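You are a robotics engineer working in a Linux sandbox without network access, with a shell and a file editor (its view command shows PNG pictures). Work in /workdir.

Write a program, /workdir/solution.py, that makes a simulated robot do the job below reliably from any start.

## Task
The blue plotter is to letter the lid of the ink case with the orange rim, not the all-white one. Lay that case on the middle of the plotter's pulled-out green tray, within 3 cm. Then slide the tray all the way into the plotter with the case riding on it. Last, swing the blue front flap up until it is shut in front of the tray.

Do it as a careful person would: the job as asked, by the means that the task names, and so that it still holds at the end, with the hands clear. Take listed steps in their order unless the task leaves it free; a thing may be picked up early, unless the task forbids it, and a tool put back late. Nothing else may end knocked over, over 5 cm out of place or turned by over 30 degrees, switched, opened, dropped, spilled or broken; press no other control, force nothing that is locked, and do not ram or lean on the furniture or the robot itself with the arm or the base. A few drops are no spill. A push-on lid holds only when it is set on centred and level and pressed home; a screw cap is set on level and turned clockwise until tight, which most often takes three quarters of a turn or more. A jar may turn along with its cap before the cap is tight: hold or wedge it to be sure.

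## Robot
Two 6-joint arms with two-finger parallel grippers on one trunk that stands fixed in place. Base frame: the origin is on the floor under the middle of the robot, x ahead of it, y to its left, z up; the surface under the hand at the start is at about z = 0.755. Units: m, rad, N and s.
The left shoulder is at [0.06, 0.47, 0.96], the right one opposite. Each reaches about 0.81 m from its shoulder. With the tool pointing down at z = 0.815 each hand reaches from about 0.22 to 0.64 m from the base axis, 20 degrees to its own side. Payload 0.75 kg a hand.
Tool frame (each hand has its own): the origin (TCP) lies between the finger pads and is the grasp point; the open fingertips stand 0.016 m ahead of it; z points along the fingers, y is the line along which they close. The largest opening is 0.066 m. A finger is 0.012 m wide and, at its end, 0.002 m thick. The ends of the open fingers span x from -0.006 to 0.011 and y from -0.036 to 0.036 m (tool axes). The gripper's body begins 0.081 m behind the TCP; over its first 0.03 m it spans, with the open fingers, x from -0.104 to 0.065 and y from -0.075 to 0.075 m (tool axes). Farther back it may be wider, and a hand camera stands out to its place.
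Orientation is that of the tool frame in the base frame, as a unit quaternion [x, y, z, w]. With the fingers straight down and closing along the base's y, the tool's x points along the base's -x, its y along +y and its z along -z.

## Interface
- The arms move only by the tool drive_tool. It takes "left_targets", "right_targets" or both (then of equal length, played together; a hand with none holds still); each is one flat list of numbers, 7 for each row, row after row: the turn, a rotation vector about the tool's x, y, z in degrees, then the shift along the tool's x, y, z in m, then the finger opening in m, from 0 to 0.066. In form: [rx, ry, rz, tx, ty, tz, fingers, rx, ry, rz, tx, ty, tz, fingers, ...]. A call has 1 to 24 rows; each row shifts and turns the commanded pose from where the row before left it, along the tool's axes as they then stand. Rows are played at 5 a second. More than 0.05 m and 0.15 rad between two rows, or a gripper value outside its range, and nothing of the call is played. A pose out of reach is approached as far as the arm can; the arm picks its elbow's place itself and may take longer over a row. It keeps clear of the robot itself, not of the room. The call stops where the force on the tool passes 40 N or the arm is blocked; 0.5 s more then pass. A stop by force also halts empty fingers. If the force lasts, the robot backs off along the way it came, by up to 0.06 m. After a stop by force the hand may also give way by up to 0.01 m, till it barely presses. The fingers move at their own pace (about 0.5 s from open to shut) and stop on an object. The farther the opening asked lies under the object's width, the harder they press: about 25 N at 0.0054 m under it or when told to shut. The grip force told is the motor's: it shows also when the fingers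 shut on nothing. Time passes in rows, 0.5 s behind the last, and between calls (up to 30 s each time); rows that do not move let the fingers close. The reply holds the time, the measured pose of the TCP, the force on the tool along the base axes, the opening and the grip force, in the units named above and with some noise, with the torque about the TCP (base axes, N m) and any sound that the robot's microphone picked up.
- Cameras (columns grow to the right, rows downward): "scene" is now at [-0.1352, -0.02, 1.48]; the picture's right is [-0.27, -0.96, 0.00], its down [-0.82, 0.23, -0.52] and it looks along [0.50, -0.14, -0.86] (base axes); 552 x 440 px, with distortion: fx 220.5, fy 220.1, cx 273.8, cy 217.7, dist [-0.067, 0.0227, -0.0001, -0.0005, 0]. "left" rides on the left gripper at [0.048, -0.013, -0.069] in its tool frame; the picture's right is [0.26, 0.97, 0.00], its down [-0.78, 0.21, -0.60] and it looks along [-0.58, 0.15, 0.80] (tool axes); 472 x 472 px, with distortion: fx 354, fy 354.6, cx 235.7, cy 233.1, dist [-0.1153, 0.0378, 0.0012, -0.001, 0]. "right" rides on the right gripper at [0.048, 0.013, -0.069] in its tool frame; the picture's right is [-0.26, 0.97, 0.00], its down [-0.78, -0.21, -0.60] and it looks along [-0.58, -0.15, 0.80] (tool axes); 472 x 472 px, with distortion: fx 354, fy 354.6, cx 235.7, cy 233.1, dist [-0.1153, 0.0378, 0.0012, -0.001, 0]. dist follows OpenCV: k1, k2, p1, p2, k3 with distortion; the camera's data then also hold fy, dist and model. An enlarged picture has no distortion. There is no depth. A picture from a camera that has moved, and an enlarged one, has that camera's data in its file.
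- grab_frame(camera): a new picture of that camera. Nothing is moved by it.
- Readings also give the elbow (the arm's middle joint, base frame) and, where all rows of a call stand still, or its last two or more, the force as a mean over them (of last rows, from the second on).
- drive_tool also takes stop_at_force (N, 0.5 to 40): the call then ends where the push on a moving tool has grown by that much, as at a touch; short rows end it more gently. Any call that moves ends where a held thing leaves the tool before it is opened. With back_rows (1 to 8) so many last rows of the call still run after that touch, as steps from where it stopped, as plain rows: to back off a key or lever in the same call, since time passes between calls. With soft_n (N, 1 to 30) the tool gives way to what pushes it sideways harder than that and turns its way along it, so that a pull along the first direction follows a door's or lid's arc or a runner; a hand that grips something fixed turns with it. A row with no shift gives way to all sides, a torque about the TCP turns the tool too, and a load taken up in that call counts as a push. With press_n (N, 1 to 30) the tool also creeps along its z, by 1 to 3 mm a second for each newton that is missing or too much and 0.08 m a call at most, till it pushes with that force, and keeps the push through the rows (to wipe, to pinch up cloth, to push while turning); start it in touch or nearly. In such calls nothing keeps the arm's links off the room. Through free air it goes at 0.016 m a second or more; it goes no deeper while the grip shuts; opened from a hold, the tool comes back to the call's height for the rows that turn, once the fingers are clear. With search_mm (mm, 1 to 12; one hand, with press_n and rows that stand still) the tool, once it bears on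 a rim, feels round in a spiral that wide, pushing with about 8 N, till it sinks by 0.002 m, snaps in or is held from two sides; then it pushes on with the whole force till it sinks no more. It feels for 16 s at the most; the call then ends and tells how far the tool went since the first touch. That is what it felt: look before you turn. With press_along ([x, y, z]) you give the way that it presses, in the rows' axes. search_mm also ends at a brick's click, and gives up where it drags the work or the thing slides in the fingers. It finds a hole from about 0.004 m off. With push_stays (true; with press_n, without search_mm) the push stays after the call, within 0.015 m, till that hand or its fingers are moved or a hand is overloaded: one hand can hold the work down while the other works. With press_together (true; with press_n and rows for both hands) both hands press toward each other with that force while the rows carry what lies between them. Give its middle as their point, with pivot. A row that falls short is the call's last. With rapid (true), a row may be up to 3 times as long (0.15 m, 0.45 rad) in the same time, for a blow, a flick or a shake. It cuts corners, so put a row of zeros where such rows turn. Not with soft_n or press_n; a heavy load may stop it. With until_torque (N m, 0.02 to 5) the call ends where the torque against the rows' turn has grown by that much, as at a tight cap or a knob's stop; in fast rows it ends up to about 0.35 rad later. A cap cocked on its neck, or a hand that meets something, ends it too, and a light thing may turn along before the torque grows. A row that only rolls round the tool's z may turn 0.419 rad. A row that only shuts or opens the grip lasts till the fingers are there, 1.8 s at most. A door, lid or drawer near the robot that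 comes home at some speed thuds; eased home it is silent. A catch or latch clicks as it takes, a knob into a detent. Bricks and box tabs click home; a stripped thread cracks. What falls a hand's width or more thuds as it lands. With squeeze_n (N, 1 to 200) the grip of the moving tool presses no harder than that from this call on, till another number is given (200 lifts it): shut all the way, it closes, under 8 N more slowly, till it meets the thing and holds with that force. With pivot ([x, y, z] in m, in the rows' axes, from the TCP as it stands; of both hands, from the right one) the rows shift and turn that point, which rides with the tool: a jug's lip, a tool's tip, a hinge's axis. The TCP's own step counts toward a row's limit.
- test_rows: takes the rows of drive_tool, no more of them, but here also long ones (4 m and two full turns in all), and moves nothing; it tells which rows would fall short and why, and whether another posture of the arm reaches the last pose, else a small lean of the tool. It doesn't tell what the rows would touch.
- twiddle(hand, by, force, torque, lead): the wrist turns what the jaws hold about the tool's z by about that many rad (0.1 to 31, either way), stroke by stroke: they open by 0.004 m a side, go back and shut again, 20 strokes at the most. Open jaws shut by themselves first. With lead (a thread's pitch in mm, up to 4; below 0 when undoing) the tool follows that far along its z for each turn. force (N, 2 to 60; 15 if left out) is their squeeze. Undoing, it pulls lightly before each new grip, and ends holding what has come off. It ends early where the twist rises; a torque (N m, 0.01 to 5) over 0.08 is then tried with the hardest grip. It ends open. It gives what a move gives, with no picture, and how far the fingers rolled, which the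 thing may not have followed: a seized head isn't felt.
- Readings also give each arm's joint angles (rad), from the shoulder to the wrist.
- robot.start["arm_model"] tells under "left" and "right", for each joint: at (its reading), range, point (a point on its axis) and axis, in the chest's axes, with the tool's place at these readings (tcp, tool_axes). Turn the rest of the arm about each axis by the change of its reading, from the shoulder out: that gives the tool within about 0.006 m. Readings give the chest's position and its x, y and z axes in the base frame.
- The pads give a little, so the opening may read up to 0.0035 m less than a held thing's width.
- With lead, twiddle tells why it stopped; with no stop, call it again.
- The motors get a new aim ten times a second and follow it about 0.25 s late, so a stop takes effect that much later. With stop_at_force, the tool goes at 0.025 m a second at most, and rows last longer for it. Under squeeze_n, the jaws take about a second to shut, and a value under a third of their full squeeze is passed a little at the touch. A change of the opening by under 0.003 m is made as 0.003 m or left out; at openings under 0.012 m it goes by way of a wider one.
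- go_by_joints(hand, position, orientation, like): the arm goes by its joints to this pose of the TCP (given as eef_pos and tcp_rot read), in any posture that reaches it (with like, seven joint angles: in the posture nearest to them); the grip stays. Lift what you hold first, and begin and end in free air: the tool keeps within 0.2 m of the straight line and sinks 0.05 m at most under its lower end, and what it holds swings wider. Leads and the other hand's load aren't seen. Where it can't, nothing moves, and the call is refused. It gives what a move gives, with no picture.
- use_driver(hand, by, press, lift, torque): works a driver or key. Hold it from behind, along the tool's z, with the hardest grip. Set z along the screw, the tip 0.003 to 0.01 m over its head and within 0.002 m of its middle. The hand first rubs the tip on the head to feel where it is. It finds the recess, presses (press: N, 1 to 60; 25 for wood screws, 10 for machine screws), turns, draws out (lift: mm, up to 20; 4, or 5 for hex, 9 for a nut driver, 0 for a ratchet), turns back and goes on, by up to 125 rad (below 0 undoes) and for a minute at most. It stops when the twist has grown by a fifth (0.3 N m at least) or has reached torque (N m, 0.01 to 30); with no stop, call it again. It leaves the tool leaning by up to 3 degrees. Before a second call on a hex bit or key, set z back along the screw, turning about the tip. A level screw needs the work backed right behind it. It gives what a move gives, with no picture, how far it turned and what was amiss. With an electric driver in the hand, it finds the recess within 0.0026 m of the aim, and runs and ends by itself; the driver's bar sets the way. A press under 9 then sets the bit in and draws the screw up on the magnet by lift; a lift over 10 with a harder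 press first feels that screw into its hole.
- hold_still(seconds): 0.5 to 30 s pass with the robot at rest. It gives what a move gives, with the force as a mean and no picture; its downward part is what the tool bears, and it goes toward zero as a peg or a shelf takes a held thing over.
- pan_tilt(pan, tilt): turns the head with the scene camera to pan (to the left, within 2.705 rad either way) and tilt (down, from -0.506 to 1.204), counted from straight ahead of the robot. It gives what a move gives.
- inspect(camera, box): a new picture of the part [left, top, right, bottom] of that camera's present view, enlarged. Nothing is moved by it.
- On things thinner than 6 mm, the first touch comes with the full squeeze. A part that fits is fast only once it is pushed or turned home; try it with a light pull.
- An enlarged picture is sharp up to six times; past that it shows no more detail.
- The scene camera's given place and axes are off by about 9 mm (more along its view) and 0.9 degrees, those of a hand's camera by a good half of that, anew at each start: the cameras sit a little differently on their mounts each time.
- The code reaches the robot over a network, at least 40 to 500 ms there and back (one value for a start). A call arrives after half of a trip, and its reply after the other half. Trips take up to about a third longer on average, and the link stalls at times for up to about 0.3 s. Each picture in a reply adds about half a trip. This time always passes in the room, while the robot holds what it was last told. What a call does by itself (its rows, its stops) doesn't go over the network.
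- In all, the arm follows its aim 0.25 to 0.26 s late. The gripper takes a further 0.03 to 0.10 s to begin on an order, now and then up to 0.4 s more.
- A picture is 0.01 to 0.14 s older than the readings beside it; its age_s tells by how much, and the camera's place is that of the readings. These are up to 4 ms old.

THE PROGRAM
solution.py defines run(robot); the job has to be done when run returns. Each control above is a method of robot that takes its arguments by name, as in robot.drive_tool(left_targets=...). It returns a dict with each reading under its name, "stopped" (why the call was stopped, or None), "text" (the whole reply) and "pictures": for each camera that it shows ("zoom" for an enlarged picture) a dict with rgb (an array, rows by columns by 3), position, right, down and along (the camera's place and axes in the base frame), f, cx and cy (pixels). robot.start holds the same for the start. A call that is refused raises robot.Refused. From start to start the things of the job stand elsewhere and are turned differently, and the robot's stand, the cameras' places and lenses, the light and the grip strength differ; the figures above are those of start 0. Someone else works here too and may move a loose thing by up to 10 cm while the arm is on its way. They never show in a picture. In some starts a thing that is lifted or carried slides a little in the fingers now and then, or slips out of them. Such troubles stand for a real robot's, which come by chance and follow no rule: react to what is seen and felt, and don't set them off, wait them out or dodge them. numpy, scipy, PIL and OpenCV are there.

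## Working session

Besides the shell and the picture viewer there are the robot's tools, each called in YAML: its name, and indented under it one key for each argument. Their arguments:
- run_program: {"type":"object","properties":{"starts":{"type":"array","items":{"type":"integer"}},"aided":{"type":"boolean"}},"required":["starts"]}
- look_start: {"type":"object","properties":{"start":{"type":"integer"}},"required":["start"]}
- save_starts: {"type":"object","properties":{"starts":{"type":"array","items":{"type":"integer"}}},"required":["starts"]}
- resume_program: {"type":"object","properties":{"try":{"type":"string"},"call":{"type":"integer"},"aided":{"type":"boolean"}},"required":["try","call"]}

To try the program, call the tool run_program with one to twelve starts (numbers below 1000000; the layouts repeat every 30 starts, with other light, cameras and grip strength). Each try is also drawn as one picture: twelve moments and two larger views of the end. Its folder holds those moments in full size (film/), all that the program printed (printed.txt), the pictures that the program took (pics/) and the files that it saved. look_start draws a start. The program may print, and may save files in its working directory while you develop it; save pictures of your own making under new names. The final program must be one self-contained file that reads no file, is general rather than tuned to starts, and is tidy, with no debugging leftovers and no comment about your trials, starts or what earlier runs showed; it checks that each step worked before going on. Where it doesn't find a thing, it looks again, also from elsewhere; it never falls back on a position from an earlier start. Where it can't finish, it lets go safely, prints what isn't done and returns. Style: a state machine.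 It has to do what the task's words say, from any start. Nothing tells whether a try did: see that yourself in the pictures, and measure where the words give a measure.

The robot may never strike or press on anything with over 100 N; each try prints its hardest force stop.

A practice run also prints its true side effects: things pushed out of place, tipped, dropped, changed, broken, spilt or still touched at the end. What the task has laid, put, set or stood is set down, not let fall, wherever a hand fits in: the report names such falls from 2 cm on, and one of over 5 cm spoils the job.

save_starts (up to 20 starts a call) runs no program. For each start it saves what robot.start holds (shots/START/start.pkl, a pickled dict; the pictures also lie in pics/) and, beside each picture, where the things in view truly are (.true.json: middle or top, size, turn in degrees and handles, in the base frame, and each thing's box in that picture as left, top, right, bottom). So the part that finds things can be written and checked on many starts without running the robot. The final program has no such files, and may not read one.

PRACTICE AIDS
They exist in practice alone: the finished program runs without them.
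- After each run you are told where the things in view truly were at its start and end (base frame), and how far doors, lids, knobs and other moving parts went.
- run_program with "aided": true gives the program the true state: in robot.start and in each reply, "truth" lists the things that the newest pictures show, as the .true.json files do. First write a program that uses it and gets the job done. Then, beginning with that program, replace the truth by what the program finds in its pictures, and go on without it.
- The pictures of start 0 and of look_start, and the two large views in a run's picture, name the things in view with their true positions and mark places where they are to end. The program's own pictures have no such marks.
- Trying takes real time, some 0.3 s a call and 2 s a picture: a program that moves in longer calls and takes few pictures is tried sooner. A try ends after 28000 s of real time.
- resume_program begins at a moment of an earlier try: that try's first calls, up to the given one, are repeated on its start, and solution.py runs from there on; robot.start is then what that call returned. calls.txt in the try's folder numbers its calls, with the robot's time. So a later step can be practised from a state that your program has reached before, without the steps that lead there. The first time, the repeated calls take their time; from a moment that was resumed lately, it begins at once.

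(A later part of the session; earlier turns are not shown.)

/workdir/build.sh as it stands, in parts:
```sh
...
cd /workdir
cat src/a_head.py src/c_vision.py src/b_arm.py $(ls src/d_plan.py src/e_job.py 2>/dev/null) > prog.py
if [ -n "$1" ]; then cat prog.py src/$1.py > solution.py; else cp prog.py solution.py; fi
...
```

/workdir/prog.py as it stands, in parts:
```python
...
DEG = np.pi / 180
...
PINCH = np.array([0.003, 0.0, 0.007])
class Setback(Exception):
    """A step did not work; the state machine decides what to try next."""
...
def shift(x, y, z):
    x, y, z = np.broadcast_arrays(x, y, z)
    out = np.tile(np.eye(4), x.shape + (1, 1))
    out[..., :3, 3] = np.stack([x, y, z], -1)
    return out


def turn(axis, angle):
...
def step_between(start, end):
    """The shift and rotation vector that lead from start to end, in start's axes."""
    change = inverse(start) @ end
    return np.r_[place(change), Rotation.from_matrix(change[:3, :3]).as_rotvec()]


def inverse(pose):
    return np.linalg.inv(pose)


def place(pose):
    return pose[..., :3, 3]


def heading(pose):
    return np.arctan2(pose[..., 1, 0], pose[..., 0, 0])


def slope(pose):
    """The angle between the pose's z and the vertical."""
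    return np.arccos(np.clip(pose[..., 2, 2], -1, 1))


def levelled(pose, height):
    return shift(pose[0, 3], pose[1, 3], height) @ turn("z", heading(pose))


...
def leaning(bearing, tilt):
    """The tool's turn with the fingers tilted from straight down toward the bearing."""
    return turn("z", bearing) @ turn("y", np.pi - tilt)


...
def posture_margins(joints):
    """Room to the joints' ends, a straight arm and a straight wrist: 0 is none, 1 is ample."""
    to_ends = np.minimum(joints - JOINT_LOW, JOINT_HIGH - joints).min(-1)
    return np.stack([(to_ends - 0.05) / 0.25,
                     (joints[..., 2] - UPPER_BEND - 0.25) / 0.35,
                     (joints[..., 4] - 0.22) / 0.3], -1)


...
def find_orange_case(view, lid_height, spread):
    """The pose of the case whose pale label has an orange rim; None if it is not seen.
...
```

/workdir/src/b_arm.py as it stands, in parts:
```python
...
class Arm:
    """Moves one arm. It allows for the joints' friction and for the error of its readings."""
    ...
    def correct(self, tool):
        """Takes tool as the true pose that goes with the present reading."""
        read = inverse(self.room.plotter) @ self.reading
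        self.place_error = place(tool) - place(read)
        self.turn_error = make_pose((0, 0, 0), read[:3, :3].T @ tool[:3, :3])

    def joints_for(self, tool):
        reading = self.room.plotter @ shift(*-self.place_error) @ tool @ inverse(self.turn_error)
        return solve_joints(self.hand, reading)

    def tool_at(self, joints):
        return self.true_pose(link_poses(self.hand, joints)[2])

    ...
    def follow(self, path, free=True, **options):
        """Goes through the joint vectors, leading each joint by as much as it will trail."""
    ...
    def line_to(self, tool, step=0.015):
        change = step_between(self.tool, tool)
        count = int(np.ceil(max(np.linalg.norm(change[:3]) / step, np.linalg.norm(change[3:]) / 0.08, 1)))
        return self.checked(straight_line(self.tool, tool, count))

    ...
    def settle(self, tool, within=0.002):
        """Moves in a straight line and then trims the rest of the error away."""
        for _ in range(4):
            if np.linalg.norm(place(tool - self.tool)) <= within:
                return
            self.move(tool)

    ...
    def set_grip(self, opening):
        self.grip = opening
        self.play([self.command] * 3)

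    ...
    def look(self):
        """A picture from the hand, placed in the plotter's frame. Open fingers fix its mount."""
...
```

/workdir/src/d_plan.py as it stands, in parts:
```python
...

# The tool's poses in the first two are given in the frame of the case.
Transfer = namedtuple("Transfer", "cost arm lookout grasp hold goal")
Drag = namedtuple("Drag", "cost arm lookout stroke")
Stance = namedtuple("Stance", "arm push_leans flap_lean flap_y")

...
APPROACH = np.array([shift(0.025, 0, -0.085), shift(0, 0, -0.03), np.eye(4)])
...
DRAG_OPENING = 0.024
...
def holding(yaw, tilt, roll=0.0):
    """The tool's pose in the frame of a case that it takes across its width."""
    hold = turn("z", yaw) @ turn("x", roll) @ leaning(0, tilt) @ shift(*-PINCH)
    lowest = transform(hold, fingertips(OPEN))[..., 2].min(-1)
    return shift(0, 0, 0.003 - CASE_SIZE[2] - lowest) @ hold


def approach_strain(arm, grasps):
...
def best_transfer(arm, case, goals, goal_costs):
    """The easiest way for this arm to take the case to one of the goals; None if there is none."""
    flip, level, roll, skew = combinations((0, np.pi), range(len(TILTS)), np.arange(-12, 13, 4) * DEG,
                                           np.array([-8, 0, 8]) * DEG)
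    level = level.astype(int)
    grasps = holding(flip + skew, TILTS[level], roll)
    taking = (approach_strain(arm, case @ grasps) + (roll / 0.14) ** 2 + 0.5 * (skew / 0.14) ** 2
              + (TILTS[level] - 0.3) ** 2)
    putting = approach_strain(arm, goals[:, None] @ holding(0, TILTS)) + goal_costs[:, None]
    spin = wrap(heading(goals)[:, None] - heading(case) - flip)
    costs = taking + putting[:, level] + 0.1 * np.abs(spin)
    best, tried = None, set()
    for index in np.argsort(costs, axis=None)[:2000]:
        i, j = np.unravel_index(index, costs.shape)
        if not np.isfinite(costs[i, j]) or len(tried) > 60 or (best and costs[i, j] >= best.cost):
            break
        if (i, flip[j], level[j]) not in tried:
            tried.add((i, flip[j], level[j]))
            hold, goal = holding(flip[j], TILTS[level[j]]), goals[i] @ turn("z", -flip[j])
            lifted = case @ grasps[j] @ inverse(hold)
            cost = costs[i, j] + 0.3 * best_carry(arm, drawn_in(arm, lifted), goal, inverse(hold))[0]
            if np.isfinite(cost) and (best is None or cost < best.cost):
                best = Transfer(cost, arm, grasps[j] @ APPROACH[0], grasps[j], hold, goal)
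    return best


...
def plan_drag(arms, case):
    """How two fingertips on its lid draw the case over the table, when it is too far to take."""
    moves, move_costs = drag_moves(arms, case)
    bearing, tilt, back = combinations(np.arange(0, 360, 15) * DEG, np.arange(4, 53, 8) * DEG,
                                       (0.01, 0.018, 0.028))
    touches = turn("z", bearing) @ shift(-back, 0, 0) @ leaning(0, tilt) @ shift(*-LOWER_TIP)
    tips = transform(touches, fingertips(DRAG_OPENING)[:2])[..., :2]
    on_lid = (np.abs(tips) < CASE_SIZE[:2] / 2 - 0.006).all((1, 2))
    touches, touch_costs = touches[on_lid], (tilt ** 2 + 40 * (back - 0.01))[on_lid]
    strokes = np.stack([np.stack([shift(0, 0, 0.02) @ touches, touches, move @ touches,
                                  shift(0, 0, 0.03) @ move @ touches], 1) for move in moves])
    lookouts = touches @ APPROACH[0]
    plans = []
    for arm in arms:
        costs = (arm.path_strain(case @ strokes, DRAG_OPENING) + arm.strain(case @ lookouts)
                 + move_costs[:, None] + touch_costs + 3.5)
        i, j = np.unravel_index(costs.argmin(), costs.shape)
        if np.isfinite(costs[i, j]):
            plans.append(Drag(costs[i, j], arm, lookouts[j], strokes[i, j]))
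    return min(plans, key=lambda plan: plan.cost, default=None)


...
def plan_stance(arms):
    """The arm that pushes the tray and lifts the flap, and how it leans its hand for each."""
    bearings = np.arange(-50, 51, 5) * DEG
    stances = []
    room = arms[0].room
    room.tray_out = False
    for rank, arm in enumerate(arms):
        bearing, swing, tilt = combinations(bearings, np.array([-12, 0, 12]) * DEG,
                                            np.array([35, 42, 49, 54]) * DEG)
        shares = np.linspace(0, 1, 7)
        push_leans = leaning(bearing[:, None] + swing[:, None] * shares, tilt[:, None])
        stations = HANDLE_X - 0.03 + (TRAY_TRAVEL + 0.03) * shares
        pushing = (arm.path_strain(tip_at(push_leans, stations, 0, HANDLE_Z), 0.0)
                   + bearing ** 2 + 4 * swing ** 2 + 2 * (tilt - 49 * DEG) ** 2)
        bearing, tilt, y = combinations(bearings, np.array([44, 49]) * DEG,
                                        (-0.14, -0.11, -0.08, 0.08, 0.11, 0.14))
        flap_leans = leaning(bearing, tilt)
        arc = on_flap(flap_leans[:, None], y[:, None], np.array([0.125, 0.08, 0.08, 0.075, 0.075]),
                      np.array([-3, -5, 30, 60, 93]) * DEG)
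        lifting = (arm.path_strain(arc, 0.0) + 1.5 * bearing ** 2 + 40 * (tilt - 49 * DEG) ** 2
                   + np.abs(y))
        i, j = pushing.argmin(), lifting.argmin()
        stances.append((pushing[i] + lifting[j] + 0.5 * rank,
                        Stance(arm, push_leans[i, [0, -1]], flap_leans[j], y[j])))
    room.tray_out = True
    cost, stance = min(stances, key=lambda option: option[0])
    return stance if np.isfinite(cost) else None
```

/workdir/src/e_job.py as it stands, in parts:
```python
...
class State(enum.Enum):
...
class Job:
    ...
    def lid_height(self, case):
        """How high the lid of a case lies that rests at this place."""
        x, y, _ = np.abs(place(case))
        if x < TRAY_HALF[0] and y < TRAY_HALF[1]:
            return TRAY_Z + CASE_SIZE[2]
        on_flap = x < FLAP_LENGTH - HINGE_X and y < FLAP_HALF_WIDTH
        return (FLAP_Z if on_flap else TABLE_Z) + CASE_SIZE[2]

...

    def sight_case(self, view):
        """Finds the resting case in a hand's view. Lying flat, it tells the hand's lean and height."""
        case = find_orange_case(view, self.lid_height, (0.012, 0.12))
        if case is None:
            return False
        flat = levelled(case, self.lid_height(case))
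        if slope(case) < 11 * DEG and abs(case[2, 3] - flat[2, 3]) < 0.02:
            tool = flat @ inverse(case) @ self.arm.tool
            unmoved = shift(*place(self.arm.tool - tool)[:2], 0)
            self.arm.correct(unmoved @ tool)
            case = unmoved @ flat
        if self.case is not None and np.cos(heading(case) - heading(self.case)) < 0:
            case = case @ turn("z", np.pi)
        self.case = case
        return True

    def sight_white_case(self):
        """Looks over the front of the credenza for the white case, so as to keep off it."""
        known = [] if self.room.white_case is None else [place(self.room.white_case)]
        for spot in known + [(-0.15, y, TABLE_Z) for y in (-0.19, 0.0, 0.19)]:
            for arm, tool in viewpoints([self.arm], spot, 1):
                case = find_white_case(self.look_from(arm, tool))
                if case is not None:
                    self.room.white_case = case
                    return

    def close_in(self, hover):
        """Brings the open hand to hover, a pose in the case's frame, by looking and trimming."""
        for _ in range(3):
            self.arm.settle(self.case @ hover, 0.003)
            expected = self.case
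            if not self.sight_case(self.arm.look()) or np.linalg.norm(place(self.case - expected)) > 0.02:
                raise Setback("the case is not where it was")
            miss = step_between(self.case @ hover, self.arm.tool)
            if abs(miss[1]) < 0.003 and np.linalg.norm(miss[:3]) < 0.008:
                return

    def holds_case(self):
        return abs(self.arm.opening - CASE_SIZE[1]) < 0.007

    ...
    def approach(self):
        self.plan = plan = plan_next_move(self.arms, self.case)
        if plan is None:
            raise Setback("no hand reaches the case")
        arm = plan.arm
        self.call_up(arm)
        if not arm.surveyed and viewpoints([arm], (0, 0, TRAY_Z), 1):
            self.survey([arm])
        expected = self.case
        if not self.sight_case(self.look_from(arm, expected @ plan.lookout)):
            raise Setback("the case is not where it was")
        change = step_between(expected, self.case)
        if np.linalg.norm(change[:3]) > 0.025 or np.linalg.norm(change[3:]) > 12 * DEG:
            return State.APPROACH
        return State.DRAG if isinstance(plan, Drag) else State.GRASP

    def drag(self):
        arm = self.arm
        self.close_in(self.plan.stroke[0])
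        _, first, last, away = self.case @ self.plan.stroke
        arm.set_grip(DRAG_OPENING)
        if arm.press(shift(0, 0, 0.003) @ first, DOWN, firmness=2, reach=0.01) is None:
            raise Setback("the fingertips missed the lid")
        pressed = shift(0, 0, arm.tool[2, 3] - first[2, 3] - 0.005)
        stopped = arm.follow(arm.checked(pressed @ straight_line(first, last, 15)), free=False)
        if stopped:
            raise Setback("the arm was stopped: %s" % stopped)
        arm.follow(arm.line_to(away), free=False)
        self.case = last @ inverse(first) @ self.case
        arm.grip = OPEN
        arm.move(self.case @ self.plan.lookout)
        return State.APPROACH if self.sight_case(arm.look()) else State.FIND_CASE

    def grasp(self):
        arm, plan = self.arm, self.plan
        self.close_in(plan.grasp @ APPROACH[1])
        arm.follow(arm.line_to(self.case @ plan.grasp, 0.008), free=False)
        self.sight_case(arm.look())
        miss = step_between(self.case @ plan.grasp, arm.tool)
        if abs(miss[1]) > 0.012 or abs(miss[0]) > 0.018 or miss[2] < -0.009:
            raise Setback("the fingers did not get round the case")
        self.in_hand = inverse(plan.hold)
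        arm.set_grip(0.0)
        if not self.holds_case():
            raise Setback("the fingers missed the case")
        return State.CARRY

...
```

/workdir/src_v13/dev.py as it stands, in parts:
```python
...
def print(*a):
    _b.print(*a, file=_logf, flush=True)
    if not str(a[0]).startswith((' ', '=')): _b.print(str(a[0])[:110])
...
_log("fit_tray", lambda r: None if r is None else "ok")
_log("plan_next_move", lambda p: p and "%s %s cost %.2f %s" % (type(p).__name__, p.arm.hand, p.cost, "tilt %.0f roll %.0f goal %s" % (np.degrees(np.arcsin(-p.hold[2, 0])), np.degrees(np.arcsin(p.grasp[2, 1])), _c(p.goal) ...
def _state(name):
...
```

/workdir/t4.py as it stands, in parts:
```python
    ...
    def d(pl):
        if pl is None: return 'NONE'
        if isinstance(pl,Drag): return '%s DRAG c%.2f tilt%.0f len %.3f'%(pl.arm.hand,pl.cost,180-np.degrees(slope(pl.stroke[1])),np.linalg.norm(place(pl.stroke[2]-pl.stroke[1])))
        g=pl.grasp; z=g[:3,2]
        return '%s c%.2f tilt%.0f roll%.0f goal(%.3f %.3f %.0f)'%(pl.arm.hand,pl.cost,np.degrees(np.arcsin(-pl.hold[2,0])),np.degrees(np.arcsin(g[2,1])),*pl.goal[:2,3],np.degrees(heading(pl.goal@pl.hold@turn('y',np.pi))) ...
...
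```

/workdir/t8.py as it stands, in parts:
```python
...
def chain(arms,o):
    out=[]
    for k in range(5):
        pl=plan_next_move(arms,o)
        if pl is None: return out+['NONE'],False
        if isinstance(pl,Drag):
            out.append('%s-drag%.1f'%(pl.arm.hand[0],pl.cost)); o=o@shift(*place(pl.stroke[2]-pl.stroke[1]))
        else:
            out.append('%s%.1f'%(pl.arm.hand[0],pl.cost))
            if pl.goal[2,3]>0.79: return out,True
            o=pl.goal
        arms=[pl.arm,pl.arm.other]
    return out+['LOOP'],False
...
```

```bash
cd /workdir && cp -r src src_v14 && python3 - <<'EOF'
import re
def sub(path, old, new):
    s = open(path).read()
    assert s.count(old) == 1, (path, old, s.count(old))
    open(path, 'w').write(s.replace(old, new))

sub('src/d_plan.py', '''    """The tool's pose in the frame of a case that it takes across its width."""
    hold = turn("z", yaw) @ turn("x", roll) @ leaning(0, tilt) @ shift(*-PINCH)
''', '''    """The tool's pose in the frame of a case that it takes across its width.

    It grips a little short of the middle, so that its camera sees the whole label.
    """
    hold = turn("z", yaw) @ shift(-0.009, 0, 0) @ turn("x", roll) @ leaning(0, tilt) @ shift(*-PINCH)
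''')
sub('src/d_plan.py', '''    strokes = np.stack([np.stack([shift(0, 0, 0.02) @ touches, touches, move @ touches,
                                  shift(0, 0, 0.03) @ move @ touches], 1) for move in moves])
''', '''    strokes = np.stack([np.stack([touches @ shift(0.01, 0, -0.04), shift(0, 0, 0.015) @ touches, touches,
                                  move @ touches, shift(0, 0, 0.03) @ move @ touches], 1)
                        for move in moves])
''')
sub('src/d_plan.py', '''# The tool's poses in the first two are given in the frame of the case.
Transfer = namedtuple("Transfer", "cost arm lookout grasp hold goal")
Drag = namedtuple("Drag", "cost arm lookout stroke")
''', '''# The tool's poses in the first two are given in the frame of the case. A stroke is the row of poses
# from the last look before the case is touched.
Transfer = namedtuple("Transfer", "cost arm lookout stroke hold goal")
Drag = namedtuple("Drag", "cost arm lookout stroke")
''')
sub('src/d_plan.py', '''best = Transfer(cost, arm, grasps[j] @ APPROACH[0], grasps[j], hold, goal)''',
    '''best = Transfer(cost, arm, grasps[j] @ APPROACH[0], grasps[j] @ APPROACH[1:], hold, goal)''')

s = open('src/e_job.py').read()
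a = s.index('    def sight_case(self, view):'); b = s.index('    def sight_white_case')
s = s[:a] + '''    def sight_case(self, view):
        """Finds the resting case in a hand's view.

        A flat lid that is seen from near, and where it was expected, also tells the hand's true lean
        and height. Other views only place the case, since a finger may hide a corner in them.
        """
        case = find_orange_case(view, self.lid_height, (0.012, 0.12))
        if case is None:
            return False
        arm, flat = self.arm, levelled(case, self.lid_height(case))
        tool = flat @ inverse(case) @ arm.tool
        unmoved = shift(*place(arm.tool - tool)[:2], 0)
        near = self.case is not None and np.linalg.norm(place(view.pose - case)) < 0.22
        if not near or (slope(case) < 11 * DEG
                        and abs(arm.place_error[2] + tool[2, 3] - arm.tool[2, 3]) < 0.016):
            case = unmoved @ flat
            if near and np.linalg.norm(place(case - self.case)) < 0.025:
                arm.correct(unmoved @ tool)
        if self.case is not None and np.cos(heading(case) - heading(self.case)) < 0:
            case = case @ turn("z", np.pi)
        self.case = case
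        return True

''' + s[b:]
a = s.index('    def close_in(self, hover):'); b = s.index('    def holds_case')
s = s[:a] + '''    def stroke_in_reach(self):
        return posture_margins(self.arm.joints_for(self.case @ self.plan.stroke)).min() > -0.1

    def close_in(self):
        """Brings the open hand to the start of the planned stroke, by looking and trimming."""
        arm, hover = self.arm, self.plan.stroke[0]
        for _ in range(3):
            arm.settle(self.case @ hover, 0.003)
            expected = self.case
            seen = self.sight_case(arm.look())
            moved = np.linalg.norm(place(self.case - expected)) > 0.02
            miss = step_between(self.case @ hover, arm.tool)
            if not seen:
                hover = hover @ shift(0.006, 0, -0.015)
            elif moved or (abs(miss[1]) < 0.003 and np.linalg.norm(miss[:3]) < 0.008):
                break
        if moved or not seen:
            raise Setback("the case is not where it was")
        if not self.stroke_in_reach():
            raise Setback("the case is beyond the hand's reach")

''' + s[b:]
open('src/e_job.py', 'w').write(s)
sub('src/e_job.py', '''        if np.linalg.norm(change[:3]) > 0.025 or np.linalg.norm(change[3:]) > 12 * DEG:
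            return State.APPROACH
''', '''        if (np.linalg.norm(change[:3]) > 0.025 or np.linalg.norm(change[3:]) > 12 * DEG
                or not self.stroke_in_reach()):
            return State.APPROACH
''')
sub('src/e_job.py', '''        self.close_in(self.plan.stroke[0])
        _, first, last, away = self.case @ self.plan.stroke
        arm.set_grip(DRAG_OPENING)
''', '''        self.close_in()
        _, above, first, last, away = self.case @ self.plan.stroke
        arm.set_grip(DRAG_OPENING)
        arm.settle(above, 0.003)
''')
sub('src/e_job.py', '''        arm, plan = self.arm, self.plan
        self.close_in(plan.grasp @ APPROACH[1])
        arm.follow(arm.line_to(self.case @ plan.grasp, 0.008), free=False)
        self.sight_case(arm.look())
        miss = step_between(self.case @ plan.grasp, arm.tool)
''', '''        arm, grasp = self.arm, self.plan.stroke[-1]
        self.close_in()
        arm.follow(arm.line_to(self.case @ grasp, 0.008), free=False)
        self.sight_case(arm.look())
        miss = step_between(self.case @ grasp, arm.tool)
''')
sub('src/e_job.py', "self.in_hand = inverse(plan.hold)\n", "self.in_hand = inverse(self.plan.hold)\n")
sub('src/dev.py', 'np.arcsin(p.grasp[2, 1])', 'np.arcsin(p.stroke[-1][2, 1])')
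sub('src/dev.py', 'place(p.stroke[2] - p.stroke[1])', 'place(p.stroke[3] - p.stroke[2])')
sub('src/dev.py', '''    return st
Arm.follow = _f''', '''    if free and np.linalg.norm(place(self.tool - self.tool_at(path[-1]))) > 0.012:
        print("  BIGERR lead", self.command_joints - self.joints, "miss", self.joints - path[-1], "trail", self.trail)
    return st
Arm.follow = _f''')
EOF
sed -i 's/g=pl.grasp/g=pl.stroke[-1]/; s/pl.stroke\[2\]-pl.stroke\[1\]/pl.stroke[3]-pl.stroke[2]/g; s/slope(pl.stroke\[1\])/slope(pl.stroke[2])/' t4.py t8.py
./build.sh dev && cat util.py && timeout 550 python3 t4.py
```

```text
import json,pickle,numpy as np
from prog import *
np.set_printoptions(precision=3,suppress=True,linewidth=220)
def truth(s):
    T=[t for c in('scene','left','right') for t in json.load(open(f'/workdir/shots/{s%30}/pics/000_{c}.true.json'))['things']]
    mat=[t for t in T if t['name']=='pen plotter mat'][0]
    P=shift(*mat['top'][:2],0)@turn('z',(mat['yaw']+90)*DEG)
    cs=[inverse(P)@shift(*t['centre'][:2],0.774)@turn('z',t['yaw']*DEG) for t in T if 'ink' in t['name']]
    o=[c for c in cs if c[1,3]>0]; w=[c for c in cs if c[1,3]<0]
    return P,o[0],(w[0] if w else None)
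def start(s): return pickle.load(open(f'/workdir/shots/{s}/start.pkl','rb'))
def loadpic(f):
    d=json.load(open(f[:-4]+'.json')); d['rgb']=cv2.imread(f)[:,:,::-1]; return d
0 0.1s right c0.43 tilt18 roll0 goal(0.000 0.000 30) | right push b0 t49 flap b0 t49 y-0.08
1 0.1s left c0.40 tilt25 roll0 goal(0.000 0.000 -30) | left push b-15 t54 flap b0 t49 y0.08
2 0.1s left c0.05 tilt18 roll0 goal(0.000 0.000 -15) | left push b-15 t49 flap b0 t49 y0.11
3 0.1s right c0.44 tilt18 roll0 goal(0.000 0.000 30) | right push b15 t49 flap b5 t49 y-0.08
4 0.1s left c0.31 tilt18 roll0 goal(0.000 0.000 -30) | left push b-5 t49 flap b0 t49 y0.08
5 0.6s left c3.07 tilt18 roll0 goal(-0.185 -0.065 -15) -> right c0.60 tilt25 roll0 goal(0.000 0.000 30) | right push b20 t49 flap b0 t49 y-0.08
6 0.6s left c3.09 tilt25 roll0 goal(-0.185 -0.065 -15) -> right c0.60 tilt25 roll0 goal(0.000 0.000 30) | right push b20 t49 flap b0 t49 y-0.08
7 0.1s left c0.13 tilt18 roll0 goal(0.000 0.000 -30) | left push b-5 t49 flap b0 t49 y0.08
8 0.1s left c0.64 tilt33 roll0 goal(0.000 0.000 -45) | right push b0 t49 flap b0 t49 y-0.08
9 0.6s left c3.07 tilt18 roll0 goal(-0.185 -0.065 15) -> right c0.39 tilt25 roll0 goal(0.000 0.000 30) | right push b20 t49 flap b0 t49 y-0.08
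10 0.1s right c0.43 tilt18 roll0 goal(0.000 0.000 30) | right push b0 t49 flap b0 t49 y0.08
11 1.5s left DRAG c4.03 tilt20 len 0.100 -> right c0.61 tilt33 roll0 goal(0.000 0.000 30) | right push b20 t49 flap b0 t49 y-0.08
12 0.1s left c0.47 tilt33 roll0 goal(0.000 0.000 -45) | right push b10 t49 flap b0 t49 y-0.08
13 0.1s left c1.03 tilt18 roll4 goal(0.000 0.000 30) | left push b10 t49 flap b0 t49 y-0.08
14 0.1s left c0.11 tilt18 roll0 goal(0.000 0.000 -15) | left push b-10 t49 flap b0 t49 y0.08
15 0.1s left c0.10 tilt18 roll0 goal(0.000 0.000 -30) | left push b-5 t49 flap b0 t49 y0.08
16 0.1s right c0.35 tilt18 roll0 goal(0.000 0.000 -15) | right push b-5 t42 flap b0 t49 y0.08
17 0.1s left c0.13 tilt18 roll0 goal(0.000 0.000 -30) | left push b0 t49 flap b0 t49 y-0.08
18 0.1s right c0.43 tilt18 roll0 goal(0.000 0.000 30) | right push b0 t49 flap b0 t49 y-0.08
19 0.1s right c2.79 tilt25 roll-8 goal(0.000 0.000 -30) | right push b0 t49 flap b0 t49 y-0.08
20 0.7s left c3.19 tilt33 roll0 goal(-0.150 -0.100 15) -> right c0.39 tilt25 roll0 goal(0.000 0.000 30) | right push b20 t49 flap b0 t49 y-0.08
21 0.1s left c0.15 tilt18 roll0 goal(0.000 0.000 0) | left push b0 t42 flap b0 t49 y0.08
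22 0.1s left c0.38 tilt18 roll0 goal(0.000 0.000 -30) | left push b-5 t49 flap b0 t49 y0.08
23 0.1s right c1.26 tilt33 roll0 goal(0.000 0.000 30) | right push b10 t42 flap b0 t49 y-0.08
24 1.3s right DRAG c4.14 tilt28 len 0.100 -> right c0.34 tilt18 roll0 goal(0.000 0.000 0) | right push b0 t49 flap b0 t49 y-0.08
25 0.1s right c1.01 tilt33 roll0 goal(0.000 0.000 30) | right push b0 t49 flap b0 t49 y-0.08
26 1.0s left DRAG c4.28 tilt28 len 0.160 -> right c0.50 tilt25 roll0 goal(0.000 0.000 30) | right push b20 t49 flap b0 t49 y-0.08
27 0.1s right c0.60 tilt18 roll0 goal(0.000 0.000 -30) | right push b-10 t42 flap b0 t49 y0.08
28 0.1s right c0.33 tilt18 roll0 goal(0.000 0.000 0) | right push b-5 t49 flap b0 t49 y0.08
29 0.1s right c0.33 tilt18 roll0 goal(0.000 0.000 0) | right push b-5 t49 flap b0 t49 y0.08
```

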